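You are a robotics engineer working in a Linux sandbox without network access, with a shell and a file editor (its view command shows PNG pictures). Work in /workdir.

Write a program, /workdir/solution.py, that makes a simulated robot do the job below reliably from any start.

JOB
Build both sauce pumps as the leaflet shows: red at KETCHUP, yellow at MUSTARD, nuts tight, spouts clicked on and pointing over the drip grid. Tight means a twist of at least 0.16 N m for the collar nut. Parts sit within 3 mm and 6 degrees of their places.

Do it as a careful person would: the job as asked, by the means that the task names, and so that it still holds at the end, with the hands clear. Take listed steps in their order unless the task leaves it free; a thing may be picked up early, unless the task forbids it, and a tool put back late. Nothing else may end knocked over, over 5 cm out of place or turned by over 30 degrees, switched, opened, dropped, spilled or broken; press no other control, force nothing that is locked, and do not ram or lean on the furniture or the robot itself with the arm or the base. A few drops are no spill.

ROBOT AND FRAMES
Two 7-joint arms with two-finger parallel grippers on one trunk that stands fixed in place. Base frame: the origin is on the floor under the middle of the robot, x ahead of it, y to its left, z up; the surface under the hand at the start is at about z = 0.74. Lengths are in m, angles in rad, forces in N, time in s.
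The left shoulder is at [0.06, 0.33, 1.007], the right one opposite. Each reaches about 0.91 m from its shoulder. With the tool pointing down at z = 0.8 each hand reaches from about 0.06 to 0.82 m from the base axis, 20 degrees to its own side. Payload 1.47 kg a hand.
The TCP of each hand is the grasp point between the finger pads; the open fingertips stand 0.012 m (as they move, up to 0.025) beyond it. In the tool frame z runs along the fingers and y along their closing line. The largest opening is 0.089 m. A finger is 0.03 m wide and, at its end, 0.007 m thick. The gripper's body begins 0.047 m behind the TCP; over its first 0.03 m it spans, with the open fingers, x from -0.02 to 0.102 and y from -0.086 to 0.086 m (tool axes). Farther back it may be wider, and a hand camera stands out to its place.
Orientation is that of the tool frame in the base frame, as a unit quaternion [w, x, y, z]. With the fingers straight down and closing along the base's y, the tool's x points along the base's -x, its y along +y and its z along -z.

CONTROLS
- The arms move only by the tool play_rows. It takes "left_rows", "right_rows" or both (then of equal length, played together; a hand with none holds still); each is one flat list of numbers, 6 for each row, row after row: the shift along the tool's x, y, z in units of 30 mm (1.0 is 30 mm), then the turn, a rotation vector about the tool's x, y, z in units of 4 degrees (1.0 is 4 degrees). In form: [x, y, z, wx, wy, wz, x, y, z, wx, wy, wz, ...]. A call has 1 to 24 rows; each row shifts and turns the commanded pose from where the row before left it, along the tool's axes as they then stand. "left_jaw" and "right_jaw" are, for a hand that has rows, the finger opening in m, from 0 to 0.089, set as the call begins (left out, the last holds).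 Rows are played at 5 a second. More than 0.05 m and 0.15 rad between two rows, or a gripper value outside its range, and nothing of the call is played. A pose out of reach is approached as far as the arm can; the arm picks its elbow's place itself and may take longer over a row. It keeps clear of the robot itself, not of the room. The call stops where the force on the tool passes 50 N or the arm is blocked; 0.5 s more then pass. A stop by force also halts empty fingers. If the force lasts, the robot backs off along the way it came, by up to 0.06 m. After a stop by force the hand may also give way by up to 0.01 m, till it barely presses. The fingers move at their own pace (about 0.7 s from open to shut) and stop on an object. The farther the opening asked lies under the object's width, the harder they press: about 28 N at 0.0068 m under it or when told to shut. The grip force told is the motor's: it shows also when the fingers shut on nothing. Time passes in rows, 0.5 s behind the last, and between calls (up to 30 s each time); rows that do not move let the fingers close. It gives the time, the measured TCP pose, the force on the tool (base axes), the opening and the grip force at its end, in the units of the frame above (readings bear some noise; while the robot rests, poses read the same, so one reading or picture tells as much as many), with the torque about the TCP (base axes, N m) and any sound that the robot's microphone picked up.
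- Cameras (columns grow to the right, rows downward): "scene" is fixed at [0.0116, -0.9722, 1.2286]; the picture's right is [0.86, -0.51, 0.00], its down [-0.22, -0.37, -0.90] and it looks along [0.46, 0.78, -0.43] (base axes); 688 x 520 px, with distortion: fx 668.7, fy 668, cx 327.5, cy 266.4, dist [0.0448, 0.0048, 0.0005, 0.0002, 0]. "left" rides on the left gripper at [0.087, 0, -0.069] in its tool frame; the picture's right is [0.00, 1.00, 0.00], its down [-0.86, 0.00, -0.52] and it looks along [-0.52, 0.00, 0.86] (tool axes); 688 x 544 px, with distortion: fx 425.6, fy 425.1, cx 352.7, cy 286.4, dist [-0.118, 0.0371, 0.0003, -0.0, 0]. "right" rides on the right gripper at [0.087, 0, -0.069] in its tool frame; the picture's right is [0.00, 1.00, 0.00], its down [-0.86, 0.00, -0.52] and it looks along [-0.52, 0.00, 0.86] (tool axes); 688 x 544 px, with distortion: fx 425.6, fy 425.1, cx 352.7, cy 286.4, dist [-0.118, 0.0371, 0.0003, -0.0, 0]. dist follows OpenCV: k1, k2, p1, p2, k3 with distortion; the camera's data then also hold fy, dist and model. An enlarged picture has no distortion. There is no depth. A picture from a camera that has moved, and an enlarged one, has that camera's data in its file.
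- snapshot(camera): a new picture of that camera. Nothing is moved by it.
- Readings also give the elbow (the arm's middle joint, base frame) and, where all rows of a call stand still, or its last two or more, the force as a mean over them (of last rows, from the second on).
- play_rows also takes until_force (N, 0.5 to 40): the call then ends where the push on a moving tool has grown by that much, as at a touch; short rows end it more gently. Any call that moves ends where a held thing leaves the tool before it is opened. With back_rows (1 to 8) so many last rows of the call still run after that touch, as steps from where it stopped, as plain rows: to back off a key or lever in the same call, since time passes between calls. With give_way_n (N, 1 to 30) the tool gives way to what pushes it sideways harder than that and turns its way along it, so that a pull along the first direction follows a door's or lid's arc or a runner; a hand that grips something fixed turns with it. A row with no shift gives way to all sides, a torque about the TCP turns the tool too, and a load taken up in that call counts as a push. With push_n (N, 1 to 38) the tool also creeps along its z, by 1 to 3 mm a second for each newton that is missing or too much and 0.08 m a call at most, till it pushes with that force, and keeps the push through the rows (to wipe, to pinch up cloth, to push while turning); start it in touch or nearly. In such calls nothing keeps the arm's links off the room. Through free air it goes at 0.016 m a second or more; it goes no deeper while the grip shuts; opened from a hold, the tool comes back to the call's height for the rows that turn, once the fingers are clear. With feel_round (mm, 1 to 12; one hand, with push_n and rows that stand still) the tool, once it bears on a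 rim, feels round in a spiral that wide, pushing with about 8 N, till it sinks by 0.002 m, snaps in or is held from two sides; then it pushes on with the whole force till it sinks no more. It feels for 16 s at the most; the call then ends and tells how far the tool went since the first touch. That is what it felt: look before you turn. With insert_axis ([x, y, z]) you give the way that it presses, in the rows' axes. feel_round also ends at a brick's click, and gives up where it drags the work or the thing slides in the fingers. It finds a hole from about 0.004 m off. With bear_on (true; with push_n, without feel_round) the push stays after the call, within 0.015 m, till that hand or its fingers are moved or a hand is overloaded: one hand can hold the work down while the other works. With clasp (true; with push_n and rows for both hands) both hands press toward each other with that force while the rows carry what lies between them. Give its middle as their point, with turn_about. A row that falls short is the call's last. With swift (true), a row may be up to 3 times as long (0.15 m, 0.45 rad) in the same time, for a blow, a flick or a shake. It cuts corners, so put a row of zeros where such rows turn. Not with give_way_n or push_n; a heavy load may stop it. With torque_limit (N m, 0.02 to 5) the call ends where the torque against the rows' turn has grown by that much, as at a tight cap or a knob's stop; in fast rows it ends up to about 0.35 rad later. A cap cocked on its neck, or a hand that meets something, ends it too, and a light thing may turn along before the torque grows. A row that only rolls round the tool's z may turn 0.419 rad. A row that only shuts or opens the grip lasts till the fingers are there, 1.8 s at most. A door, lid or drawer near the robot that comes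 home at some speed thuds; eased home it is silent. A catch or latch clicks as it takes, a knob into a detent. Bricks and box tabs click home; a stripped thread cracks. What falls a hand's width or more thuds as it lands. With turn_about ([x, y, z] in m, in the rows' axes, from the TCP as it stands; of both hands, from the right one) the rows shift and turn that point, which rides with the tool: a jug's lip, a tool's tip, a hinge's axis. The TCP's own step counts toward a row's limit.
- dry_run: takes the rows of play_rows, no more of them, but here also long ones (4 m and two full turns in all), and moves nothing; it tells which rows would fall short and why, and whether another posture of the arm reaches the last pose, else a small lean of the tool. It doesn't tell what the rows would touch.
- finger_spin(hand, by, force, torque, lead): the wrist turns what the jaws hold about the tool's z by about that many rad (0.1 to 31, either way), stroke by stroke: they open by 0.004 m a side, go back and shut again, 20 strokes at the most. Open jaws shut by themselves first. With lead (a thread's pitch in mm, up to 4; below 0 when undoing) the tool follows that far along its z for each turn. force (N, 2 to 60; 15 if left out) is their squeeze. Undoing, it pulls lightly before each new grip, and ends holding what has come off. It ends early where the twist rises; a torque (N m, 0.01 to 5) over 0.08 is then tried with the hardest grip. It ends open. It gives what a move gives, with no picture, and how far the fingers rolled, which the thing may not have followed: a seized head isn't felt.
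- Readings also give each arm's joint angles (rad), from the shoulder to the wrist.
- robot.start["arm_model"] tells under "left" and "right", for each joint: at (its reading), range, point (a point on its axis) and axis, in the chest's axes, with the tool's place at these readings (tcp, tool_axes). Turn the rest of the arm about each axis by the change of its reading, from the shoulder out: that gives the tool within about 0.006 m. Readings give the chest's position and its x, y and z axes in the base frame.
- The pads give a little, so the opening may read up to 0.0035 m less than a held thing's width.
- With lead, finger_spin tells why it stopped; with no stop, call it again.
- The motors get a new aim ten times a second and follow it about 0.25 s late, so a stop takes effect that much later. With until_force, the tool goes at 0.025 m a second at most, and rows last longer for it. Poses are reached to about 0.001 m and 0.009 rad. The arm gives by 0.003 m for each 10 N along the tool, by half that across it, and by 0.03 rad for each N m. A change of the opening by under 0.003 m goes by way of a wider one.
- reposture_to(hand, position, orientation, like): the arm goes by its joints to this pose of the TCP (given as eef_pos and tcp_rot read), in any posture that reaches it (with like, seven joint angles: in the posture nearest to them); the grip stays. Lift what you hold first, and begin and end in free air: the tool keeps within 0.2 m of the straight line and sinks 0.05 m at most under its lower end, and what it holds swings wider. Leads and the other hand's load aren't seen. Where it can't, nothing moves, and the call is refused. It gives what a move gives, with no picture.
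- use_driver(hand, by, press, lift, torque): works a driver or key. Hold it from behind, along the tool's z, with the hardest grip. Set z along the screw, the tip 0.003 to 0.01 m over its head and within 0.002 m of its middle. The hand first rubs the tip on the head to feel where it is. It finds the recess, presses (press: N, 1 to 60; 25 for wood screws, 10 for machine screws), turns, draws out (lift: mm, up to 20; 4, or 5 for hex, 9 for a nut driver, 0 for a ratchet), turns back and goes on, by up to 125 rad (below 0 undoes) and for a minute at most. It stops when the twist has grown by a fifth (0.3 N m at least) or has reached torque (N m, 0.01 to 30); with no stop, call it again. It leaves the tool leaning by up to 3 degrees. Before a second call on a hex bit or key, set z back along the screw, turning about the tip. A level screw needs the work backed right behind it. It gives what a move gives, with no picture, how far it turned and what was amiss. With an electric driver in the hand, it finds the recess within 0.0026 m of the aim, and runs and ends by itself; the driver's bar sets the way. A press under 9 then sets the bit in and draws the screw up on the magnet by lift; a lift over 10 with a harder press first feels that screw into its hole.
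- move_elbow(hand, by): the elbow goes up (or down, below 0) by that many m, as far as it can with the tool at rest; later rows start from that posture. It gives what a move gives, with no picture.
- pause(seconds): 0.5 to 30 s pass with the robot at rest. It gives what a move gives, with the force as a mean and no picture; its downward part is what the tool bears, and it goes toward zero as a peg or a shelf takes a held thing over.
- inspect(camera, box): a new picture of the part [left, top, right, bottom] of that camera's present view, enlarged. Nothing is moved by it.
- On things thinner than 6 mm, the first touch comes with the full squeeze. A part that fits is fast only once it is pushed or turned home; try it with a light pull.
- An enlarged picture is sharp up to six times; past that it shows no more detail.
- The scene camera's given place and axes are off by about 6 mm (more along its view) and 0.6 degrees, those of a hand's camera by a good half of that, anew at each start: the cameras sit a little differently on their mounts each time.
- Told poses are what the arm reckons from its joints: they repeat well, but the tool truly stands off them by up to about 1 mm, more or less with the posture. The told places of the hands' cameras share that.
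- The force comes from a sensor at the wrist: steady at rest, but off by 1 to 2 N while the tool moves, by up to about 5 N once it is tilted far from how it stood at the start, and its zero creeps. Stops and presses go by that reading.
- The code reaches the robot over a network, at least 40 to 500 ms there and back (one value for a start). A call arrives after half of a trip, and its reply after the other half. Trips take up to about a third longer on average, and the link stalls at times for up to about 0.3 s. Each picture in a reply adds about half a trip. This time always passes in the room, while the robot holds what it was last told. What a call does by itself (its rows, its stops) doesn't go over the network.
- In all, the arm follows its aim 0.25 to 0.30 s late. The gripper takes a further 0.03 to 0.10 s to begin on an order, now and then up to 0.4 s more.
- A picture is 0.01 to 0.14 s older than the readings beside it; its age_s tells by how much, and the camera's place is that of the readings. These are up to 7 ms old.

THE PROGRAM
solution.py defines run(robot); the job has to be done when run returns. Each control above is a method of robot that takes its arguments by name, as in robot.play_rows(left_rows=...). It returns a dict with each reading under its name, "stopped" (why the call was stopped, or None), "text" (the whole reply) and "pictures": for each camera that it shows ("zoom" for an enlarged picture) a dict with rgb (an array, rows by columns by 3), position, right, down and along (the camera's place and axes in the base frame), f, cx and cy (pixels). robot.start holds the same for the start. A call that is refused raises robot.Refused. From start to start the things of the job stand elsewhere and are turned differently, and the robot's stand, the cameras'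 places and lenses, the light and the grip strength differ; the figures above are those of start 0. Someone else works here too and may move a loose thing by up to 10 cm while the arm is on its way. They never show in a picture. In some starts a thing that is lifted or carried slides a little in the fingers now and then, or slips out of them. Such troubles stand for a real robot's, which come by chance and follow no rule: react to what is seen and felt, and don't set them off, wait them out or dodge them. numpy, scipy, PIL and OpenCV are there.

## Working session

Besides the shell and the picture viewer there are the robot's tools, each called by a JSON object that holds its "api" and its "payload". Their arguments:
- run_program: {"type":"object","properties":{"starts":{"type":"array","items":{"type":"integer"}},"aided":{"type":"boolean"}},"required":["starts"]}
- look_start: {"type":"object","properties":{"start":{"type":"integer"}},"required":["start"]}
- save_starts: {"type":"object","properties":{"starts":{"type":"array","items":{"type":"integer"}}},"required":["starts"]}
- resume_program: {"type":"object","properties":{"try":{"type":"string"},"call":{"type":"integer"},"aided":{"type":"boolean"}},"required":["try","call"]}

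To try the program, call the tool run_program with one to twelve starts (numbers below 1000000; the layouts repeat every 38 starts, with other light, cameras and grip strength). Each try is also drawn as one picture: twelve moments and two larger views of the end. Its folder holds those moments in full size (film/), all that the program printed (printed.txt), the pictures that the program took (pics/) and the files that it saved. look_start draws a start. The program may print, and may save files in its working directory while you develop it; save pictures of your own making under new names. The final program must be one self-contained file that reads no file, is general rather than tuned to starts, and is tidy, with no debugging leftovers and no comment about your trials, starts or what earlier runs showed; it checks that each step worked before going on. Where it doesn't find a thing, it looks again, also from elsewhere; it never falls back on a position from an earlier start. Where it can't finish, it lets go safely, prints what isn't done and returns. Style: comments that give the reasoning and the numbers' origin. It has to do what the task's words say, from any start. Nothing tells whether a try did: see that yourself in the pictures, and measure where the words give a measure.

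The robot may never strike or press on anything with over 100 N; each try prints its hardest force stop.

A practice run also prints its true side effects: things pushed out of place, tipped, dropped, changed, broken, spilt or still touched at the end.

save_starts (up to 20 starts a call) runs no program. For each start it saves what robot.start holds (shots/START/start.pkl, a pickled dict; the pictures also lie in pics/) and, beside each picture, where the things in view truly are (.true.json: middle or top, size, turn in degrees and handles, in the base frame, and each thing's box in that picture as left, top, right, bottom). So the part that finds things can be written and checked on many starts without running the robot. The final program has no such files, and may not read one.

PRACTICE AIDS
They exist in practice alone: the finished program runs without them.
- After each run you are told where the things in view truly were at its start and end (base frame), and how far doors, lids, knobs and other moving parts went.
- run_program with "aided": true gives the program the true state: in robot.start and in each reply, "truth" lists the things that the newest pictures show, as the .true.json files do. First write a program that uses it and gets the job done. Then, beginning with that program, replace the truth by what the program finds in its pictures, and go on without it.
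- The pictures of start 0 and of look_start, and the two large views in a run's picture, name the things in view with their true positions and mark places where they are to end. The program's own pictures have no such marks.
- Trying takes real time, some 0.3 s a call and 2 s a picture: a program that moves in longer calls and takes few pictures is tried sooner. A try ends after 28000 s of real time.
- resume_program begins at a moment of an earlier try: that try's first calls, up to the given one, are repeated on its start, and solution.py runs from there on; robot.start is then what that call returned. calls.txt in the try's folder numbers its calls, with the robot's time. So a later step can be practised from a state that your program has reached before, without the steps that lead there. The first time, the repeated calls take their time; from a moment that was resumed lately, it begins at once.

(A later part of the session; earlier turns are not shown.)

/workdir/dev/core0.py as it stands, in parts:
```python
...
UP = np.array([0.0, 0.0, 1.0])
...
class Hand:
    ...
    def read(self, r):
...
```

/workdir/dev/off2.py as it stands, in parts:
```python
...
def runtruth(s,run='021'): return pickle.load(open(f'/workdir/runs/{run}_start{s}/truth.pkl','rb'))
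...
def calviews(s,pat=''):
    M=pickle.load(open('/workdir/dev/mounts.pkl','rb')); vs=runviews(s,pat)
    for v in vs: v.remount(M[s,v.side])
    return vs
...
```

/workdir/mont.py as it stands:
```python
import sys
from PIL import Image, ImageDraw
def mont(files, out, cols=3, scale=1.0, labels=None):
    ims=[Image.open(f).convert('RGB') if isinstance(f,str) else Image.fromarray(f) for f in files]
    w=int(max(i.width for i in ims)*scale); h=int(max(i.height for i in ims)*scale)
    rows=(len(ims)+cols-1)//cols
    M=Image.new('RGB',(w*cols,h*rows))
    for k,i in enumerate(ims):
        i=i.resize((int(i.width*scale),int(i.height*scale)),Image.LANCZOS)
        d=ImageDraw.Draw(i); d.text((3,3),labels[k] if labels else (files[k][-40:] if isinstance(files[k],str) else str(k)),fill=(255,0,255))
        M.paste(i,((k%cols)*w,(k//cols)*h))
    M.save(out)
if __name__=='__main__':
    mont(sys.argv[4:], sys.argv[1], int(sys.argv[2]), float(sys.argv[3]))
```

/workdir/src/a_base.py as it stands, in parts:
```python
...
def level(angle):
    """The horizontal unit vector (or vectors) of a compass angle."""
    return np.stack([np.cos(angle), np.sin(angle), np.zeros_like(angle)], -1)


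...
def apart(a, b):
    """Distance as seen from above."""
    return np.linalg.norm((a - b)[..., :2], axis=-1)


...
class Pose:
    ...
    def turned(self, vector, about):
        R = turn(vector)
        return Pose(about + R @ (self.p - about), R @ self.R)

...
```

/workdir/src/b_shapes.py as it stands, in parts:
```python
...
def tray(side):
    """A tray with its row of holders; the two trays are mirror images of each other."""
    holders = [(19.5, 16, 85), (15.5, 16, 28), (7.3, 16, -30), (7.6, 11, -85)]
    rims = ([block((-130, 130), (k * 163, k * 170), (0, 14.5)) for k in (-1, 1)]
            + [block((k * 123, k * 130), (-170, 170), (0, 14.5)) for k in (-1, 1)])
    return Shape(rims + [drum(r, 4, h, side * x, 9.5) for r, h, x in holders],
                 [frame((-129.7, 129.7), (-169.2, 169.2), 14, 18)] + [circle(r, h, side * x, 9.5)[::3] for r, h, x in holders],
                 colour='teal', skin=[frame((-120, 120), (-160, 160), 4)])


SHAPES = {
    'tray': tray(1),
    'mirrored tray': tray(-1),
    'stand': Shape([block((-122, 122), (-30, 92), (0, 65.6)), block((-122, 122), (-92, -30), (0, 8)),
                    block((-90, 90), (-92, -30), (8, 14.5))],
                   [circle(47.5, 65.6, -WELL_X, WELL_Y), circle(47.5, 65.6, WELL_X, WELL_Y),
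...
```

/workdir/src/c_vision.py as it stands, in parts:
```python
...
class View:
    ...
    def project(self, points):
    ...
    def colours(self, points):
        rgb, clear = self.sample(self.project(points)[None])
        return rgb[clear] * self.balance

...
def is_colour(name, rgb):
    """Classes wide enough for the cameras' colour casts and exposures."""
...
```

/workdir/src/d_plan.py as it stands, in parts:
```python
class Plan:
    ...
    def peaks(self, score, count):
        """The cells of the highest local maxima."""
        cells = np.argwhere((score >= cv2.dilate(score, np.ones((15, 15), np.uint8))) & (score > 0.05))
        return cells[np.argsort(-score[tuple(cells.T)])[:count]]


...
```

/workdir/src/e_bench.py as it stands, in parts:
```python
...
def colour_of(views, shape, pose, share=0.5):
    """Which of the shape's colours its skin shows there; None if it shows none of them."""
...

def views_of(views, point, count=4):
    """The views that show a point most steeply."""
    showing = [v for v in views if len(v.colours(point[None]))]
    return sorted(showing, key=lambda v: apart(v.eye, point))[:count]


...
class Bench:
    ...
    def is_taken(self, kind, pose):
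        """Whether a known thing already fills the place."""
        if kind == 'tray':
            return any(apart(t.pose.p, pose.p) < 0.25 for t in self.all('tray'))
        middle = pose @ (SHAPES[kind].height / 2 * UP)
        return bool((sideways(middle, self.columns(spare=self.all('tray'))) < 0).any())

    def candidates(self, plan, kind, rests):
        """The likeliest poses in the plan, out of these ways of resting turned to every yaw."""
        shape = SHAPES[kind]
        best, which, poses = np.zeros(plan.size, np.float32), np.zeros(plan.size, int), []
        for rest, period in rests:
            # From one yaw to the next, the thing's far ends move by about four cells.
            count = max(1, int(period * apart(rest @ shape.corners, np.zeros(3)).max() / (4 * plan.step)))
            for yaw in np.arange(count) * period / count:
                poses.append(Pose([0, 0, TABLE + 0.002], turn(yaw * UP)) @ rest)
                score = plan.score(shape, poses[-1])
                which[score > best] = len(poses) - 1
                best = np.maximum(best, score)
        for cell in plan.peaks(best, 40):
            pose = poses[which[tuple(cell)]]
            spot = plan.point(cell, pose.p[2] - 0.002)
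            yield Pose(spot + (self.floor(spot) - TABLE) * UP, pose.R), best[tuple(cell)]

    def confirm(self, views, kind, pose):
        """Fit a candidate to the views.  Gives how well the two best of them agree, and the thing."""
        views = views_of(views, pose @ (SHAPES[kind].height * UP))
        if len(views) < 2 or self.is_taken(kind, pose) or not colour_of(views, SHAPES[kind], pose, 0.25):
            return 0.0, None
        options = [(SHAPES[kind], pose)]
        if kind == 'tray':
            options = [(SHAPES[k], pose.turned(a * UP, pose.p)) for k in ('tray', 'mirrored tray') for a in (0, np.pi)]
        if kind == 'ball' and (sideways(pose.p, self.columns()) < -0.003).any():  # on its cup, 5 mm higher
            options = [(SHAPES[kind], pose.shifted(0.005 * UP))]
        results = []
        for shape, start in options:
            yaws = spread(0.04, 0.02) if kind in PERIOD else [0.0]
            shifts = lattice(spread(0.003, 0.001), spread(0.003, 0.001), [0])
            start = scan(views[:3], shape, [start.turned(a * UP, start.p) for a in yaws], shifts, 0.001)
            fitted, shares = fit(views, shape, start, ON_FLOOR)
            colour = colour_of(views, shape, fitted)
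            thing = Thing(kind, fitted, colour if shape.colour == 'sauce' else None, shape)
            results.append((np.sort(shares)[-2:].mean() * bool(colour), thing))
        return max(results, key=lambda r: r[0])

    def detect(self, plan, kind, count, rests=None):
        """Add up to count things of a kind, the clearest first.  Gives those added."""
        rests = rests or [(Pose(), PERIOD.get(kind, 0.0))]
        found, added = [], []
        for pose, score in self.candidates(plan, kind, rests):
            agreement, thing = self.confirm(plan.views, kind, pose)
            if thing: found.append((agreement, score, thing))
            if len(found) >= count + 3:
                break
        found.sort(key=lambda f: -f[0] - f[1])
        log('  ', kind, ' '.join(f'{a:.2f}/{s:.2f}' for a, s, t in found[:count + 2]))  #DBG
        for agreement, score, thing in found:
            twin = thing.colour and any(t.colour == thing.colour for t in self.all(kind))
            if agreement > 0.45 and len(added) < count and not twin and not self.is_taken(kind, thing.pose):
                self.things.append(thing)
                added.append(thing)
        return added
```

```bash
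cd /workdir; cat dev/core0.py; cat dev/e15.py; cat dev/off2.py
```

```text
import time
import cv2
import numpy as np
from scipy.spatial.transform import Rotation
LOG = open('log.txt', 'w')
np.set_printoptions(precision=4, suppress=True, linewidth=200)
def log(*a):
    print(*a, file=LOG, flush=True)
def extra(r):
    return [l for l in r['text'].split('\n') if not l.startswith(('left_','right_','chest','t:')) and 'joints allow' not in l]
UP = np.array([0.0, 0.0, 1.0])
def turn(v):
    return cv2.Rodrigues(np.asarray(v, float))[0]
def rotvec(R):
    return Rotation.from_matrix(R).as_rotvec()
def wrap(a):
    return (a + np.pi) % (2 * np.pi) - np.pi
def aim(heading, tilt=0.0):
    c, s = np.cos(tilt), np.sin(tilt)
    return turn(heading * UP) @ np.array([[c, 0, s], [0, -1, 0], [s, 0, -c]])

class Hand:
    def __init__(self, robot, side):
        self.robot, self.side = robot, side
        m = robot.start['arm_model'][side]
        chest = np.array(robot.start['chest position'])
        self.q0, self.points, self.axes = np.array(m['at']), np.array(m['point']) + chest, np.array(m['axis'])
        self.tcp0, self.R0 = np.array(m['tcp']) + chest, np.array(m['tool_axes']).T
        self.limits = np.array(m['range'])
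        self.shoulder = self.points[0]
        self.read(robot.start)
        self.resync()
    def read(self, r):
        k = self.side
        self.p = np.array(r[k + '_eef_pos'])
        self.R = Rotation.from_quat(np.roll(r[k + '_tcp_rot'], -1)).as_matrix()
        self.force, self.moment = np.array(r[k + '_force']), np.array(r[k + '_moment'])
        self.width, self.q = r[k + '_gripper_width'], np.array(r[k + '_joint angles'])
        self.grip = r[k + '_finger_force']
        self.r = r
        return r
    def resync(self):
        self.aim_p, self.aim_R = self.p.copy(), self.R.copy()
    def forward(self, q):
        R, t = np.eye(3), np.zeros(3)
        pts, axs = [], []
        for point, axis, d in zip(self.points, self.axes, q - self.q0):
            pts.append(R @ point + t); axs.append(R @ axis)
            step = turn(axis * d)
            R, t = R @ step, t + R @ (point - step @ point)
        return R @ self.tcp0 + t, R @ self.R0, np.array(pts), np.array(axs)
    def bearing(self, p):
        return np.arctan2(p[1] - self.shoulder[1], p[0] - self.shoulder[0])
    def posture(self, p, R):
        free = [0, 1, 3, 4, 5, 6]
        sense = self.axes[0, 2]
        b = self.bearing(p - 0.25 * R[:, 2])
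        q = np.array([sense * b, 0.0, 0.0, 2.0, 0.0, 1.1, -sense * wrap(np.arctan2(R[1, 0], R[0, 0]) - b)])
        for _ in range(40):
            p1, R1, pts, axs = self.forward(q)
            e = np.r_[p - p1, 0.3 * rotvec(R @ R1.T)]
            if np.linalg.norm(e) < 1e-4:
                return q
            J = np.c_[np.cross(axs, p1 - pts), 0.3 * axs][free].T
            d = J.T @ np.linalg.solve(J @ J.T + 1e-4 * np.eye(6), e)
            q[free] += d / max(1.0, np.abs(d).max() / 0.4)
        return None
    def swing(self, p, R):
        q = self.posture(np.array(p), R)
        quat = np.roll(Rotation.from_matrix(R).as_quat(), 1)
        r = self.read(self.robot.reposture_to(hand=self.side, position=[float(x) for x in p], orientation=quat.tolist(), like=q.tolist()))
        self.aim_p, self.aim_R = np.array(p, float), R.copy()
        self.show('swing', q)
        return r
    def line(self, p, R=None, jaw=None, step=0.04, still=0, tag='line', **kw):
        p = np.array(p, float); R = self.aim_R if R is None else R
        rv = rotvec(self.aim_R.T @ R)
        n = max(1, int(np.ceil(max(np.linalg.norm(p - self.aim_p) / step, np.linalg.norm(rv) / 0.12))))
        rows = [np.r_[(self.aim_R @ turn(rv * i / n)).T @ (p - self.aim_p) / n / 0.03, rv / n / np.radians(4)] for i in range(n)] + [np.zeros(6)] * still
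        a = {self.side + '_rows': np.ravel(rows).tolist()}
        if jaw is not None: a[self.side + '_jaw'] = float(jaw)
        r = self.read(self.robot.play_rows(**a, **kw))
        self.aim_p, self.aim_R = p, R.copy()
        self.show(tag)
        if r['stopped'] or kw or 'out of reach' in r['text']: self.resync()
        return r
    def show(self, tag, *more):
        log(f"{self.r['t']:.1f}", tag, self.side[0], self.p, 'err', ((self.p - self.aim_p)*1e3).round(1), (rotvec(self.R@self.aim_R.T)*1e3).round(0), 'w', self.width, self.grip, 'f', self.force, 'm', self.moment, 'q', self.q.round(2), *[m.round(2) for m in more], self.r['stopped'] or '', *extra(self.r))
def stretch(H, p, R):
    z = R[:, 2]; d = p - 0.2468 * z - H.shoulder
    along = d @ z
    return np.hypot(along, np.sqrt(d @ d - along ** 2) - 0.076)
def run(robot):
    L, R = Hand(robot,'left'), Hand(robot,'right')
    pickle.dump({k:v for k,v in robot.start.items()}, open('start.pkl','wb'))
    T=list(robot.start['truth'])
    def shot(H,tag):
        r = robot.snapshot(camera=H.side)
        v = View(r['pictures'][H.side], np.zeros(6), (H.p, H.R, H.width)); keep(v, H.side + '_' + tag)
        for t in r.get('truth',[]):
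            if not any(t['name']==u['name'] and np.linalg.norm(np.subtract(t['centre'],u['centre']))<0.003 for u in T): T.append(t)
        return v
    def cam_at(H, c, tilt):
        c=np.r_[c,1.19]
        Rm = aim(H.bearing(c), tilt)
        H.swing(c-Rm@CAMERA, Rm)
        H.read(robot.pause(seconds=0.5))
        return shot(H, 'survey')
    def park(H):
        s=np.sign(H.shoulder[1]); H.swing([0.27,0.58*s,1.13],aim(0.9*s))
    def cal(H,name):
        jar=[t for t in T if t['name']==name][-1]; foot=np.r_[jar['centre'][:2],jar['foot_top_z'][0]]
        b=H.bearing(foot)
        for tilt in np.arange(0,0.6,0.05):
            lean = turn(tilt*np.array([np.sin(b),-np.cos(b),0]))
            p = foot+0.1*UP-0.10*(lean@-UP)
            if stretch(H,p,lean@aim(b))<0.63: break
        up=p+0.12*UP-0.06*np.array([np.cos(b),np.sin(b),0])
        H.swing(up, lean@aim(b-2.36))
        for a in (-2.36,-0.79,0.79,2.36):
            H.line(p, lean@aim(b+a), still=2)
            shot(H,'cal')
        H.line(up)
    park(L)
    for c,t in (((0.38,-0.56),.45),((0.56,-0.58),.55),((0.74,-0.56),.6),((0.74,-0.32),.6),((0.56,-0.32),.55),((0.38,-0.32),.45),((0.38,-0.08),.45),((0.72,-0.08),.6)): cam_at(R,c,t)
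    cal(R,'yellow sauce jar'); park(R)
    for c,t in (((0.38,0.40),.45),((0.56,0.40),.55),((0.74,0.38),.6),((0.74,0.16),.6),((0.56,-0.08),.55),((0.56,0.16),.55),((0.38,0.16),.45)): cam_at(L,c,t)
    cal(L,'red sauce jar'); park(L)
    pickle.dump(T,open('truth.pkl','wb'))
import glob, json, sys, os, re
sys.path.insert(0,'/workdir')
from mont import mont
os.chdir('/workdir')
for f in sorted(glob.glob('/workdir/src/*.py')): exec(compile(open(f).read(),f,'exec'))
def log(*a): print(*a)
STARTS=[0,1,2,3,4,5,6,7,9,10,17,18]
M0={'right':np.array([0.739,-0.783,-5.96,3.4842,-5.8495,-3.3948])*1e-3,'left':np.array([-1.3492,0.9469,7.3325,1.8042,1.0737,0.5131])*1e-3}
def loadv(f,mount=None):
    d=pickle.load(open(f,'rb'))
    if 'picture' in d:
        d['picture']['rgb']=cv2.imdecode(d['picture']['rgb'],1)
        v=View(d['picture'],d['mount'] if mount is None else mount); p,R,w=d['tool']; v.note=d.get('note')
    else:
        pos,ax=d['told']
        v=View(dict(rgb=cv2.imdecode(d['rgb'],1),position=pos,right=ax[:,0],down=ax[:,1],along=ax[:,2],f=d['f'][0],fy=d['f'][1],cx=d['c'][0],cy=d['c'][1],dist=d['dist']),np.zeros(6) if mount is None else mount)
        p,R,w=d['tool']
    v.tool=Pose(p,R); v.width=w; v.cover(finger_solids(w),v.tool); v.name=os.path.basename(f); v.side='left' if 'left' in v.name else 'right'
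    return v
def runviews(s,pat='',run='021'): return [loadv(f) for f in sorted(glob.glob(f'/workdir/runs/{run}_start{s}/v*.pkl')) if re.search(pat,os.path.basename(f))]
def runtruth(s,run='021'): return pickle.load(open(f'/workdir/runs/{run}_start{s}/truth.pkl','rb'))
def tfoot(t): return np.r_[t['centre'][:2], t['centre'][2]-t['size'][2]/2]
def draw(v,items,k=1,img=None):
    img=cv2.resize(v.rgb,None,fx=k,fy=k,interpolation=cv2.INTER_CUBIC) if img is None else img
    for shape,pose in items:
        for u,w in v.project(shape.outline(pose,v.eye)[:,:3]):
            if abs(u)<2000 and abs(w)<2000: cv2.circle(img,(int(round(((u+.5)*k-.5)*8)),int(round(((w+.5)*k-.5)*8))),5,(255,0,255),-1,cv2.LINE_AA,3)
    return img
def residuals(v,shape,pose):
    eye=pose.inverse()@v.eye; out=[]
    for e in shape.edges[:6]+[s.flanks(eye) for s in shape.flanks]:
        e=shape.visible(e,eye)
        if len(e)<3: out.append('-'); continue
        E=np.c_[pose@e[:,:3],e[:,3:]@pose.R.T]
        found,n,hit,clear=find_edges(v,E,3); px=v.project(E[:,:3])
        rad=unit(e[:,:3]*[1,1,0])@pose.R.T
        g=((v.project(E[:,:3]+1e-3*rad)-px)*n).sum(1); miss=((found-px)*n).sum(1)
        m=hit&(np.abs(g)>0.5)
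        out.append(f'{np.median(miss[m]/g[m]):+.2f}±{np.std(miss[m]/g[m]):.2f}({m.sum()}/{clear.sum()})' if m.sum()>2 else '-')
    return ' '.join(out)
def calviews(s,pat=''):
    M=pickle.load(open('/workdir/dev/mounts.pkl','rb')); vs=runviews(s,pat)
    for v in vs: v.remount(M[s,v.side])
    return vs
def rect(views,pose,hx,hy,z,res):
    xs,ys=spread(hx,res),spread(hy,res)[::-1]
    G=pose@np.stack(list(np.meshgrid(xs,ys))+[np.full((len(ys),len(xs)),z)],-1); tot=0; W=1e-6
    for v in views:
        rgb,ok=v.sample(v.project(G)); w=(ok*np.exp(-(apart(G,v.eye)/0.2)**2))[...,None]; tot=tot+rgb*w; W=W+w
    return tot/W
def ruler(img,hx,hy,res,step=0.01):
    img=np.ascontiguousarray(np.clip(img,0,255).astype(np.uint8)); H,W=img.shape[:2]
    for x in spread(hx,step):
        u=int(round(W//2+x/res)); cv2.line(img,(u,0),(u,6),(255,0,255),1)
        if round(x/step)%2==0: cv2.putText(img,str(round(x*1e3)),(u-10,18),0,0.35,(255,0,255))
    for y in spread(hy,step):
        w=int(round(H//2-y/res)); cv2.line(img,(0,w),(6,w),(255,0,255),1)
        if round(y/step)%2==0: cv2.putText(img,str(round(y*1e3)),(8,w+4),0,0.35,(255,0,255))
    return img
def tune(make,par,cases,leeway=[.01,.01,0,0,0,.05],iters=4,span=3,prior=1.0):
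    """cases: (views,pose). make(**par)->Shape. Joint GN on params with per-case planar pose."""
    names=list(par); x=np.array([par[n] for n in names],float); x0=x.copy(); poses=[c[1] for c in cases]
    def rows(S,eye): return np.concatenate(S.edges+[s.flanks(eye) for s in S.flanks])
    for it in range(iters):
        S=make(**dict(zip(names,x))); Sd=[make(**dict(zip(names,x+1e-6*d))) for d in np.eye(len(x))]
        H=np.eye(len(x))/prior**2; g=(x0-x)/prior**2; Q=[]
        for i,(vs,_) in enumerate(cases):
            poses[i],q=fit(vs,S,poses[i],leeway); P=poses[i]; Q.append(np.sort(q)[-2:].mean())
            n=len(x); Hc=np.zeros((n+6,n+6)); gc=np.zeros(n+6); Hc[n:,n:]=np.diag(1/(np.array(leeway)+1e-7)**2)
            for v in vs:
                eye=P.inverse()@v.eye; e=rows(S,eye); vis=~np.any([s.hides(e[:,:3],eye) for s in S.solids],0)
                E=np.c_[P@e[:,:3],e[:,3:]@P.R.T][vis]; f,nn,hit,_=find_edges(v,E,span if it<2 else 2); px=v.project(E[:,:3]); miss=((f-px)*nn).sum(1)
                J=[]
                for s2 in Sd:
                    e2=rows(s2,eye); J.append(((v.project(P@e2[vis,:3])-px)*nn).sum(1)/1e-6 if len(e2)==len(e) else 0*miss)
                J+=[((v.project(E[:,:3]+1e-5*m)-px)*nn).sum(1)/1e-5 for m in list(np.eye(3))+[np.cross(a,E[:,:3]-P.p) for a in np.eye(3)]]
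                J=np.stack(J,1); w=hit/(1+(miss/(1.0 if it<2 else .6))**2); Hc+=J.T@(J*w[:,None]); gc+=J.T@(w*miss)
            K=Hc[:n,n:]@np.linalg.inv(Hc[n:,n:]); H+=Hc[:n,:n]-K@Hc[n:,:n]; g+=gc[:n]-K@gc[n:]
        x=x+np.linalg.solve(H,g)
    print(' '.join(f'{n}={a:.2f}±{s:.2f}' for n,a,s in zip(names,x,np.sqrt(np.diag(np.linalg.inv(H))))),'q',np.round(np.percentile(Q,[0,50,100]),2))
    return dict(zip(names,x)),poses
```

```bash
cd /workdir; cat dev/x0.py; cat dev/vis0.py | head -80; ls runs; ls runs/021_start0 | head -20
```

```text
def setup(robot):
    if 'arm_model' not in robot.start or robot.start['t'] > 0:
        S = pickle.load(open('/workdir/runs/009_start0/start0.pkl','rb'))
        now = robot.start; robot.start = S
        L, R = Hand(robot,'left'), Hand(robot,'right')
        for H in (L,R): H.read(robot.pause(seconds=0.5)); H.resync()
    else:
        L, R = Hand(robot,'left'), Hand(robot,'right')
    R.mount = np.array([0.739,-0.783,-5.96,3.4842,-5.8495,-3.3948])*1e-3
    L.mount = np.array([-1.3492,0.9469,7.3325,1.8042,1.0737,0.5131])*1e-3
    return L, R
def tr(H, *names):
    H.read(H.robot.pause(seconds=0.5))
    for t in H.r.get('truth', []):
        if any(n in t['name'] for n in names): log('   truth', t['name'], t['centre'], t['size'], t['yaw'], t['tilt'])
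def exact(H, p, R=None, **kw):
    p = np.array(p, float)
    H.line(p, R, still=1, **kw)
    if np.linalg.norm((H.p - p)[:2]) > 0.0005:
        H.line(H.aim_p + 0.6*np.r_[(p - H.p)[:2], 0], still=1, tag='fix')
def look(H, kind, foot, heading, size=0.1, reach=0.012, up=0.10, tilt=0.0):
    top = max(h for _, h, _ in RINGS[kind])
    Rm = aim(heading, tilt)
    p = np.array(foot) + top * UP - up * Rm[:,2]
    if np.linalg.norm((p-H.p)[:2])>0.03 or np.linalg.norm(rotvec(Rm@H.R.T))>0.1: H.swing(np.r_[p[:2], max(p[2], 1.03)], Rm)
    H.line(p, Rm, still=2)
    v = zoom(H, foot + top * UP, size, kind)
    x, q, s, model, _ = locate(v, kind, foot, reach)
    log('look', kind, x, round(q, 2), round(s, 2))
    return x
def grab(H, foot, tip_h, width, jaw, off=np.zeros(3), shut=0.0):
    z = H.aim_R[:,2]
    p = foot + off + tip_h * UP - tip(width) * z
    H.line(p - 0.05 * z, jaw=jaw)
    exact(H, p)
    H.line(H.aim_p, jaw=shut, still=4, tag='shut')
    held = H.R.T @ (foot - H.p); held[1] = (H.R.T @ -off)[1]
    H.line(np.r_[H.p[:2], 1.04], still=2, tag='lift')
    zoom(H, H.p + 0.02 * H.R[:, 2], 0.13, 'lifted')
    return held
def carry(H, held, foot, heading, above, tilt=0.0):
    Rm = aim(heading, tilt)
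    p = foot - Rm @ held
    H.swing(np.r_[p[:2], max(1.04, p[2] + above)], Rm)
    exact(H, p + above * UP)
    zoom(H, H.p + 0.03 * H.R[:, 2], 0.13, 'above')
    return p
def lower(H, p, force=4, extra_=0.004):
    H.line(np.r_[H.aim_p[:2], p[2] - extra_], until_force=force, step=0.005 if H.aim_p[2]-p[2]<0.1 else 0.006, tag='lower')
    log('   depth left mm', round((H.p[2] - p[2]) * 1e3, 1))
def let_go(H, jaw):
    H.line(H.aim_p, jaw=jaw, still=3, tag='open')
    H.line(np.r_[H.aim_p[:2], 1.04], still=1)
def feel(H, push=6, width=3, rows=2, tag='feel'):
    H.line(H.aim_p, still=rows-1, push_n=push, feel_round=width, insert_axis=(H.R.T@-UP).tolist(), tag=tag)
def press(H, push=6, rows=5, **kw):
    H.line(H.aim_p, still=rows-1, push_n=push, tag='press', **kw)
def insert(H, p, force=4, extra_=0.003, push=6, width=3):
    for i in range(4):
        lower(H,p,force,extra_)
        if H.p[2]-p[2] < 0.002 or not H.r['stopped']: break
        feel(H,push,width)
        if H.p[2]-p[2] < 0.002: break
def spin(H, **kw):
    H.read(H.robot.finger_spin(hand=H.side, **kw)); H.show('spin'); H.resync()
def scene(H, P, tag):
    pic = H.robot.start['pictures']['scene']; v = View(pic)
    mid = v.project(np.array(P)); half=np.array([60,45])
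    pic = H.robot.inspect(camera='scene', box=[int(round(b)) for b in np.r_[mid - half, mid + half]])['pictures']['zoom']
    keep(View(pic), 'scene_'+tag)
def roll(H, by, step=0.2, still=0, tag='roll', **kw):
    n=int(np.ceil(abs(by)/step))
    rows=[[0,0,0,0,0,by/n/np.radians(4)]]*n+[[0]*6]*still
    H.read(H.robot.play_rows(**{H.side+'_rows':np.ravel(rows).astype(float).tolist()}, **kw)); H.show(tag); log('    q7',H.q[6]); H.resync()
def tr2(H):
    H.read(H.robot.pause(seconds=0.5))
    log('   T',[(t['name'][-6:],t['centre'],t['yaw'],t['tilt']) for t in H.r['truth'] if np.hypot(t['centre'][0]-H.p[0],t['centre'][1]-H.p[1])<0.04 ], 'f',H.force,'m',H.moment)
REL=[0.0]
def tr2(H, n=2):
    m=[]
    for i in range(n): H.read(H.robot.pause(seconds=0.5)); m.append(H.moment[2])
    T={t['name'][-3:]:t for t in H.r['truth'] if np.hypot(t['centre'][0]-H.p[0],t['centre'][1]-H.p[1])<0.04}
    try:
        REL[0]+=(T['nut']['yaw']-T['der']['yaw']-REL[0]+270)%360-270
        log('   T nut',T['nut']['centre'],T['nut']['yaw'],'cyl',T['der']['yaw'],'rel',REL[0],'lid',T['lid']['yaw'],'pl',T['ger']['centre'][2],'z',H.p[2],'f',H.force,'mz',m)
    except KeyError: log('   T',list(T),H.p,H.force,m)
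from scipy.optimize import least_squares
from scipy.ndimage import gaussian_filter1d
CAMERA = np.array([0.087, 0.0, -0.069])
def tip(width):
    return np.sqrt(0.055 ** 2 - (0.0355 - (0.0888 - width) / 2) ** 2) - 0.0296
def finger_boxes(width):
    e, h = tip(width), width / 2
    out = []
    for s in (-1, 1):
        out.append(((-0.016, 0.016), (s * h, s * (h + 0.007)), (e - 0.012, e)))
        out.append(((-0.016, 0.016), (s * h, s * (h + 0.014)), (e - 0.042, e - 0.010)))
        out.append(((-0.016, 0.016), (s * h, s * (h + 0.024)), (e - 0.060, e - 0.038)))
        out.append(((-0.016, 0.016), (s * (h + 0.005), s * (h + 0.042)), (e - 0.075, e - 0.052)))
    return out
def corners(box):
    return np.array(np.meshgrid(*box)).reshape(3, -1).T

class View:
    def __init__(self, pic, mount=np.zeros(6), tool=None):
        self.rgb = pic['rgb']
        self.told = np.array(pic['position']), np.c_[pic['right'], pic['down'], pic['along']]
        self.f = np.array([pic['f'], pic.get('fy', pic['f'])])
        self.c = np.array([pic['cx'], pic['cy']])
        self.dist = pic.get('dist', np.zeros(5))
        self.tool = tool
        self.remount(mount)
        self.mask_fingers()
    def remount(self, mount):
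        self.pos = self.told[0] + self.told[1] @ mount[:3]
        self.axes = self.told[1] @ turn(mount[3:])
    def mask_fingers(self, margin=0.0015):
        self.clear = np.full(self.rgb.shape[:2], 255, np.uint8)
        if self.tool is None: return
        p, R, width = self.tool
        for box in finger_boxes(width):
            pts = corners(box)
            pts += margin * np.sign(pts - pts.mean(0))
            uv = self.project(p + pts @ R.T)
            cv2.fillConvexPoly(self.clear, cv2.convexHull(uv.round().astype(np.int32)), 0)
    def project(self, P):
        c = (P - self.pos) @ self.axes
        xy = c[..., :2] / np.maximum(c[..., 2:], 1e-3)
        x, y = xy[..., 0], xy[..., 1]
        r2 = np.minimum(x * x + y * y, 2.0)
        k1, k2, p1, p2, _ = self.dist
        g = 1 + k1 * r2 + k2 * r2 * r2
        return np.stack([x * g + 2 * p1 * x * y + p2 * (r2 + 2 * x * x), y * g + p1 * (r2 + 2 * y * y) + 2 * p2 * x * y], -1) * self.f + self.c
    def sample(self, uv):
        uv = uv.astype(np.float32)
        return (cv2.remap(self.rgb, uv, None, cv2.INTER_LINEAR).astype(np.float32),
                cv2.remap(self.clear, uv, None, cv2.INTER_LINEAR) > 250)
    def pixel(self, P):
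        return np.linalg.norm(P - self.pos) / self.f[0]
    def plan(self, centre, half, res):
        n = int(np.ceil(half / res))
        a = np.arange(-n, n + 1) * res
        grid = np.stack(np.meshgrid(a, a, [0.0], indexing='ij'), -1)[:, :, 0] + centre
        return self.sample(self.project(grid)) + (grid,)

def circle(r, h, eye=None, arc='all'):
    n = int(np.clip(2 * np.pi * r / 0.0012, 40, 140))
    a = np.arange(n) * 2 * np.pi / n
    N = np.c_[np.cos(a), np.sin(a), np.zeros(n)]
    if arc != 'all':
        facing = N[:, :2] @ eye[:2] / np.linalg.norm(eye[:2])
        N = N[facing > 0.3 if arc == 'near' else facing < -0.3]
    return np.c_[r * N + h * UP, np.cross(UP, N)]

RINGS = {
 'jar': [(0.046, 0.1, 'all'), (0.0435, 0.1, 'all')],
 'lid': [(0.0225, 0.022, 'all'), (0.0171, 0.022, 'all'), (0.0475, 0.0095, 'all')],
 'cylinder': [(0.0135, 0.112, 'all'), (0.015, 0.112, 'all'), (0.0125, 0.111, 'far'), (0.0207, 0.098, 'near'), (0.021, 0.093, 'near')],
 'plunger': [(0.0046, 0.1, 'all'), (0.006, 0.0986, 'far'), (0.006, 0.088, 'near'), (0.012, 0.014, 'near')],
 'nut': [(0.0214, 0.019, 'all'), (0.0072, 0.019, 'all')],
 'ring': [(0.0107, 0.014, 'all'), (0.0068, 0.014, 'all'), (0.011, 0.0003, 'near')],
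 'spout': [(0.015, 0.028, 'all'), (0.017, 0.026, 'all')],
 'spring': [(0.0105, 0.054, 'all'), (0.0105, 0.001, 'near')],
 'well': [(0.0477, 0.066, 'all')],
}
def outline(kind, eye):
002_start0
003_start0
004_start0
005_start0
006_start0
006_start10
006_start17
007_start0
008_start0
008_start17
009_start0
010_start0
011_start0
012_start0
013_start0
014_start0
015_start0
016_start0
017_start0
018_start0
019_start0
020_start0
021_start0
021_start1
021_start10
021_start17
021_start18
021_start2
021_start3
021_start4
021_start5
021_start6
021_start7
021_start9
calls.txt
film
film.png
log.txt
pics
printed.txt
solution.py
start.pkl
truth.pkl
v001_right_survey.pkl
v002_right_survey.pkl
v003_right_survey.pkl
v004_right_survey.pkl
v005_right_survey.pkl
v006_right_survey.pkl
v007_right_survey.pkl
v008_right_survey.pkl
v009_right_cal.pkl
v010_right_cal.pkl
v011_right_cal.pkl
```

View /workdir/start0/pics/000_scene.png

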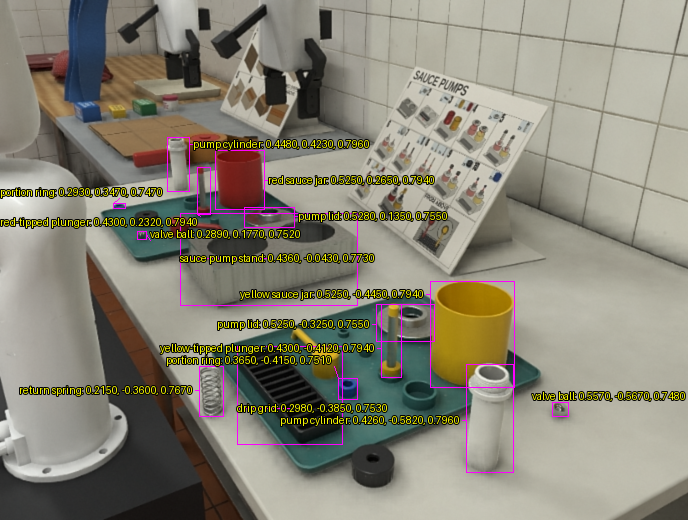

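```bash
cd /workdir; (python3 dev/t8.py 0 1 2 3 4 5 > /tmp/a.txt 2>&1 &) ; python3 dev/t8.py 6 7 9 10 17 18 > /tmp/b.txt 2>&1; sleep 5; cut -c1-330 /tmp/a.txt /tmp/b.txt; python3 -c "
from mont import mont
mont(['v/det%d.png'%s for s in (0,1,2,3,4,5,6,7,9,10,17,18)],'v/m.png',3,1.0,[str(s) for s in (0,1,2,3,4,5,6,7,9,10,17,18)])"
```

```text
0 3s 35s [] 2  tray .78/.70 .79/.59 .59/.50 .57/.43 cylinder .82/.72 .73/.71 .27/.30 .23/.33 spring .85/.69 .91/.53 .47/.43 .29/.56 ball .92/.62 .74/.44 .61/.37 .47/.38
1 3s 28s [] 2  tray .86/.71 .75/.62 .71/.44 .53/.51 cylinder .74/.77 .64/.72 .54/.36 .00/.32 spring .84/.56 .67/.53 .52/.65 .45/.44 ball .67/.52 .73/.46 .54/.45 .44/.48
2 2s 27s ['ball 322 [274.2 -119.5 740.0 y2.2 t0.0]'] 2  tray .72/.71 .83/.58 .61/.48 .60/.45 cylinder .76/.73 .71/.74 .29/.33 .18/.29 spring .88/.67 .85/.55 .52/.60 .38/.44 ball .89/.66 .51/.38 .33/.40 .00/.48
3 2s 26s ['ball 136 [274.8 -121.0 740.0 y2.0 t0.0]'] 2  tray .77/.69 .47/.54 .53/.45 .39/.42 cylinder .72/.82 .63/.68 .00/.28 spring .78/.55 .82/.45 .44/.39 .39/.40 ball .77/.51 .52/.44 .47/.46 .36/.48
4 2s 22s [] 2  tray .70/.74 .82/.59 .68/.48 .55/.49 cylinder .68/.67 .65/.70 .32/.32 .26/.29 spring .77/.62 .84/.48 .46/.44 .37/.41 ball .88/.52 .72/.42 .59/.42 .46/.42
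5 2s 20s ['ball 330 [271.9 -122.5 740.0 y0.1 t0.0]'] 2  tray .72/.67 .69/.56 .60/.49 .53/.43 cylinder .74/.84 .65/.87 .23/.29 .17/.31 spring .84/.60 .82/.60 .52/.66 .39/.40 ball .76/.60 .58/.41 .49/.44 .50/.42
6 3s 34s ['ball 412 [272.2 -124.3 740.0 y1.4 t0.0]'] 2  tray .83/.69 .72/.58 .60/.48 .51/.45 cylinder .79/.73 .58/.86 .22/.43 .27/.37 spring .77/.51 .83/.45 .55/.63 .42/.46 ball .74/.62 .49/.44 .39/.41 .39/.38
7 2s 27s ['spring 20 [590.8 525.1 740.0 y0.0 t0.0]'] 2  tray .69/.59 .50/.71 .49/.47 .00/.48 cylinder .54/.85 .60/.77 .32/.28 .00/.33 spring .66/.57 .52/.62 .35/.41 .37/.37 ball .77/.58 .63/.55 .38/.55 .27/.46
9 2s 26s ['cylinder 3 [734.7 -388.1 740.0 y-0.0 t0.0]'] 2  tray .82/.66 .79/.61 .55/.47 .49/.47 cylinder .68/.86 .68/.77 .29/.32 .21/.29 spring .79/.60 .85/.52 .46/.62 .36/.56 ball .74/.49 .68/.42 .47/.45 .41/.45
10 2s 25s [] 2  tray .79/.58 .61/.71 .64/.48 .44/.40 cylinder .72/.72 .59/.73 .42/.33 .32/.30 spring .83/.52 .71/.61 .48/.42 .38/.49 ball .66/.65 .74/.55 .52/.46 .54/.42
17 2s 23s ['MISSING jar'] 2  tray .74/.63 .76/.59 .59/.47 .59/.44 cylinder .71/.73 .64/.77 .26/.31 .23/.28 spring .80/.59 .78/.57 .41/.52 .50/.40 ball .86/.57 .70/.49 .49/.38 .39/.43
18 1s 20s ['ball 3 [801.9 99.7 740.0 y-3.3 t0.0]'] 2  tray .78/.55 .60/.70 .51/.43 .44/.45 cylinder .70/.67 .60/.76 .19/.29 .18/.27 spring .86/.53 .74/.50 .40/.42 .37/.40 ball .80/.53 .68/.52 .39/.48 .36/.42
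```

View /workdir/v/m.png

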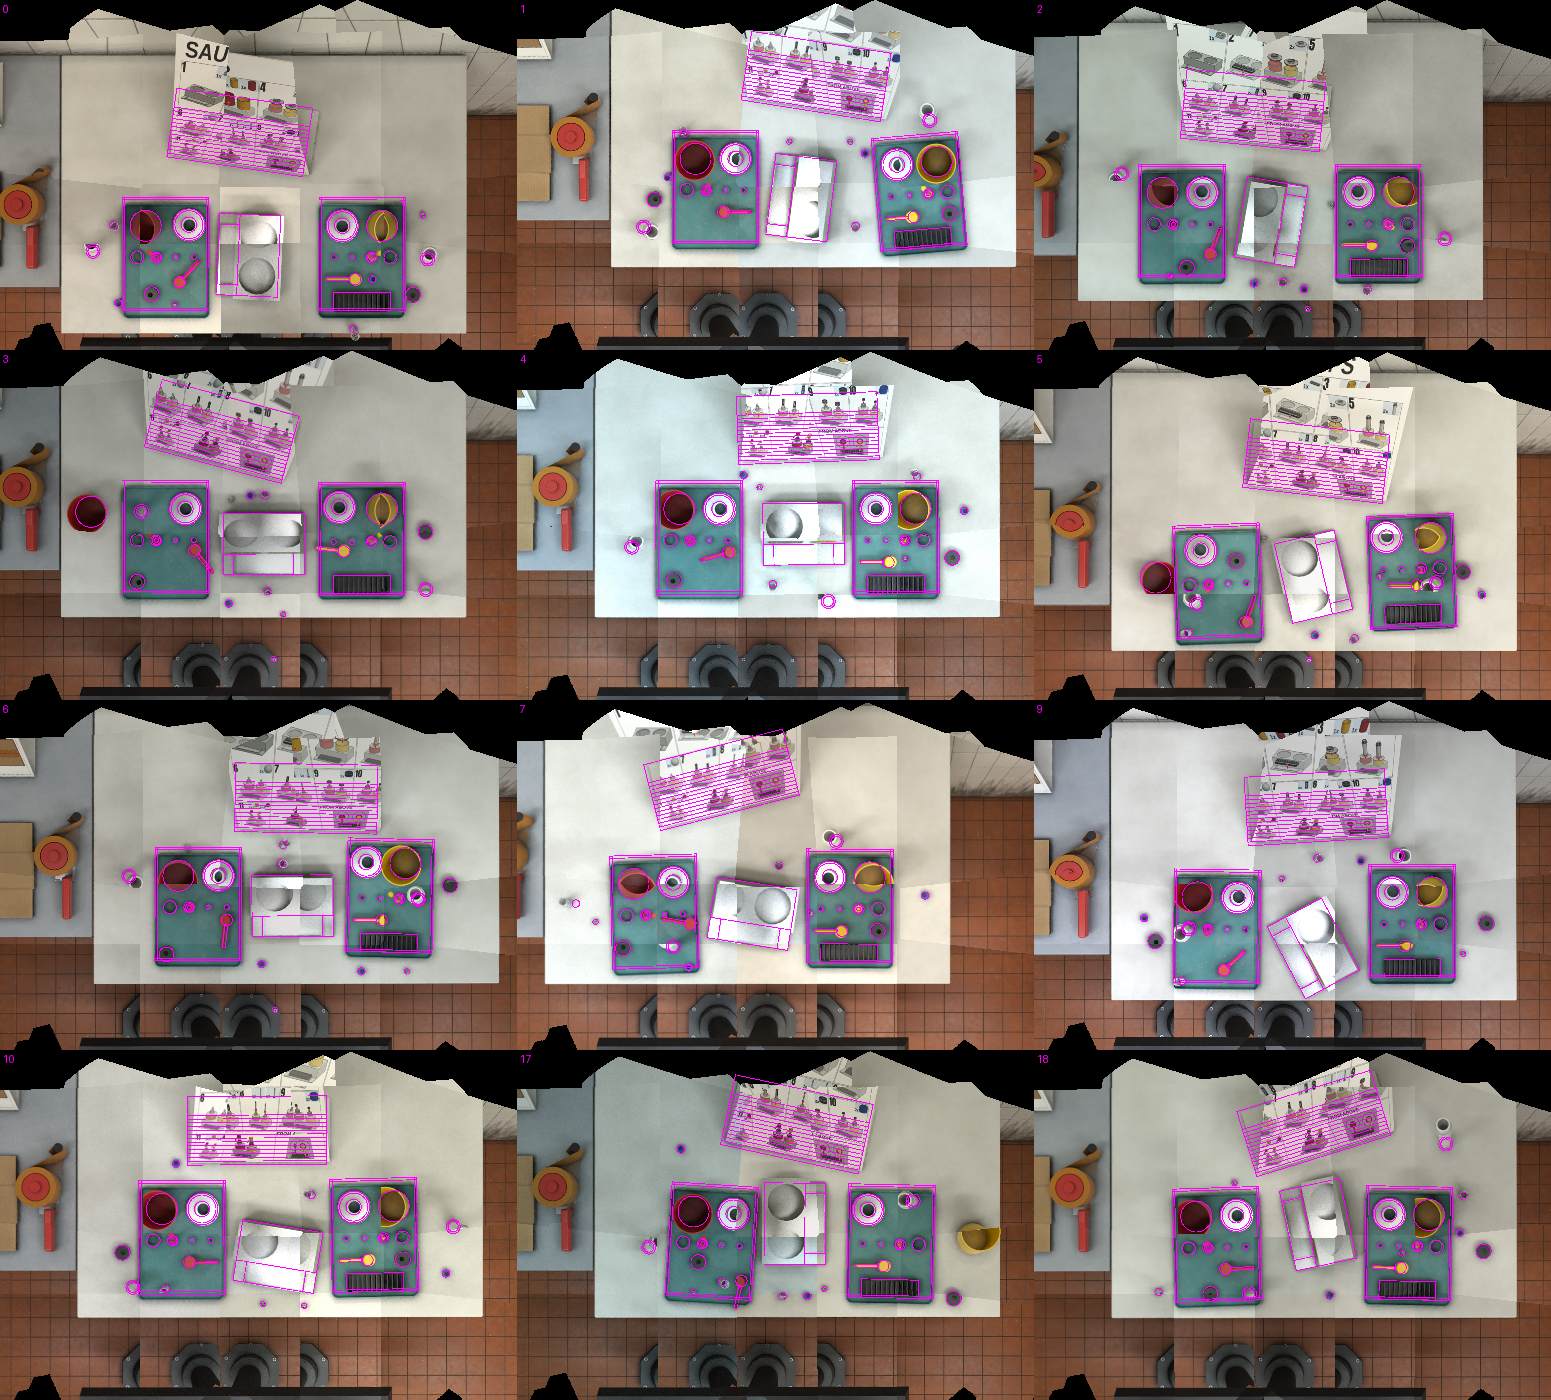

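```bash
cd /workdir; python3 - <<'E'
import re
s=open('src/b_shapes.py').read()
s=s.replace('''    """A tray with its row of holders; the two trays are mirror images of each other."""
    holders = [(19.5, 16, 85), (15.5, 16, 28), (7.3, 16, -30), (7.6, 11, -85)]
''','''    """A tray with its row of holders, which runs either way (side 1 or -1), or bare (0)."""
    holders = [(19.5, 16, 85), (15.5, 16, 28), (7.3, 16, -30), (7.6, 11, -85)] if side else []
''')
s=s.replace("""    'tray': tray(1),
    'mirrored tray': tray(-1),
""","""    'tray': tray(0),
""")
open('src/b_shapes.py','w').write(s)
s=open('src/e_bench.py').read()
s=s.replace("options = [(SHAPES[k], pose.turned(a * UP, pose.p)) for k in ('tray', 'mirrored tray') for a in (0, np.pi)]","options = [(tray(side), pose.turned(a * UP, pose.p)) for side in (-1, 1) for a in (0, np.pi)]")
s=s.replace("plan.peaks(best, 40)","plan.peaks(best, 400)")
s=s.replace('''def views_of(''','''def is_on_table(views, shape, pose):
    """Whether table or tray shows round about, not the room's floor or the robot's base."""
    reach = apart(pose @ shape.corners, pose.p).max() + 0.008
    around = np.r_[pose.p[:2], TABLE] + reach * level(np.arange(24) * np.pi / 12)
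    rgb = np.concatenate([v.colours(around) for v in views[:2]])
    return (is_colour('pale', rgb) | is_colour('teal', rgb)).sum() > 0.4 * len(rgb)


def views_of(''')
s=s.replace('''        views = views_of(views, pose @ (SHAPES[kind].height * UP))
        if len(views) < 2 or self.is_taken(kind, pose) or not colour_of(views, SHAPES[kind], pose, 0.25):
            return 0.0, None
''','''        views = [] if self.is_taken(kind, pose) else views_of(views, pose @ (SHAPES[kind].height * UP))
        if len(views) < 2 or not colour_of(views, SHAPES[kind], pose, 0.25) or not is_on_table(views, SHAPES[kind], pose):
            return 0.0, None
''')
s=s.replace('''        for pose, score in self.candidates(plan, kind, rests):
''','''        for pose, score in self.candidates(plan, kind, rests):
''')
s=s.replace('''            if len(found) >= count + 3:
                break
''','''            clear = sum(f[0] > 0.66 for f in found)  # false ones stay under that
            if len(found) >= (count + 2 if clear >= count else 25) or score < 0.2:
                break
''')
open('src/e_bench.py','w').write(s)
E
(python3 dev/t8.py 0 1 2 3 4 5 > /tmp/a.txt 2>&1 &) ; python3 dev/t8.py 6 7 9 10 17 18 > /tmp/b.txt 2>&1; sleep 8; cut -c1-330 /tmp/a.txt /tmp/b.txt | sed 's/cylinder.*spring/spring/'
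```

```text
0 2s 21s [] 2  tray .78/.88 .81/.83 .00/.55 .00/.54 spring .85/.69 .91/.53 .29/.56 .30/.52 ball .92/.62 .74/.44 .61/.37 .47/.38
1 2s 22s ['MISSING jar'] 2  tray .87/.85 .73/.92 .51/.55 .00/.54 spring .84/.56 .79/.53 .52/.65 .27/.49 ball .67/.52 .73/.46 .47/.31 .00/.26
2 2s 20s [] 2  tray .82/.86 .76/.87 .46/.52 .00/.60 spring .88/.67 .85/.55 .38/.44 .32/.46 ball .89/.66 .71/.31 .46/.33 .00/.37
3 2s 35s [] 2  tray .77/.85 .59/.82 .46/.51 .48/.34 spring .78/.55 .82/.45 .44/.39 .24/.38 ball .77/.51 .68/.35 .48/.25 .39/.27
4 2s 25s [] 2  tray .82/.88 .75/.93 .50/.56 .00/.56 spring .77/.62 .84/.48 .37/.41 .36/.41 ball .88/.52 .72/.42 .52/.37 .39/.26
5 2s 26s ['ball 471 [994.1 -302.9 740.0 y1.6 t0.0]'] 2  tray .69/.86 .72/.83 .45/.57 .34/.58 spring .84/.60 .82/.60 .52/.66 .39/.40 ball .76/.60 .59/.38 .66/.30 .50/.42
6 2s 38s ['ball 479 [1023.7 -261.1 740.0 y1.7 t0.0]'] 2  tray .71/.88 .56/.86 .35/.48 .36/.43 spring .77/.51 .83/.45 .47/.40 .40/.39 ball .74/.62 .44/.29 .47/.25 .44/.28
7 2s 38s ['spring 20 [590.8 525.1 740.0 y0.0 t0.0]'] 2  tray .71/.86 .50/.92 .42/.43 .33/.50 spring .66/.57 .52/.62 .35/.41 .52/.22 ball .77/.58 .63/.55 .63/.35 .59/.21
9 2s 19s ['spring .79/.60 .85/.52 .46/.62 .36/.56 ball .74/.49 .68/.42 .00/.32 .00/.32
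10 2s 33s [] 2  tray .77/.87 .60/.85 .52/.54 .45/.47 spring .83/.52 .71/.61 .38/.49 .34/.35 ball .66/.65 .74/.55 .54/.39 .46/.23
17 2s 23s ['MISSING jar'] 2  tray .76/.88 .75/.80 .00/.59 .00/.58 spring .80/.59 .78/.57 .41/.52 .34/.37 ball .86/.57 .70/.49 .42/.23 .43/.23
18 1s 33s ['ball 3 [801.9 99.7 740.0 y-3.3 t0.0]'] 2  tray .66/.85 .63/.86 .42/.51 .34/.49 spring .86/.53 .74/.50 .37/.40 .25/.38 ball .80/.53 .68/.52 .40/.36 .17/.27
```

```bash
cd /workdir; cat > dev/t11.py <<'E'
exec(open('/workdir/dev/off2.py').read())
ims=[];labs=[]
for s in (2,3,5,6,7,18):
    T=runtruth(s); vs=calviews(s,'survey')
    for t in T:
        if 'ball' in t['name']:
            c=np.array(t['centre'])
            for v in views_of(vs,c,2):
                u=v.project(c).round().astype(int); im=cv2.getRectSubPix(v.rgb,(48,48),tuple(map(float,u)))
                ims.append(cv2.resize(im,None,fx=4,fy=4,interpolation=cv2.INTER_CUBIC)[...,::-1]); labs.append(f'{s} {c.round(2)}')
for i,im in enumerate(ims): cv2.imwrite(f'/tmp/b{i}.png',im)
mont([f'/tmp/b{i}.png' for i in range(len(ims))],'v/m.png',8,1.0,labs)
E
python3 dev/t11.py
```

```text
(no output)
```

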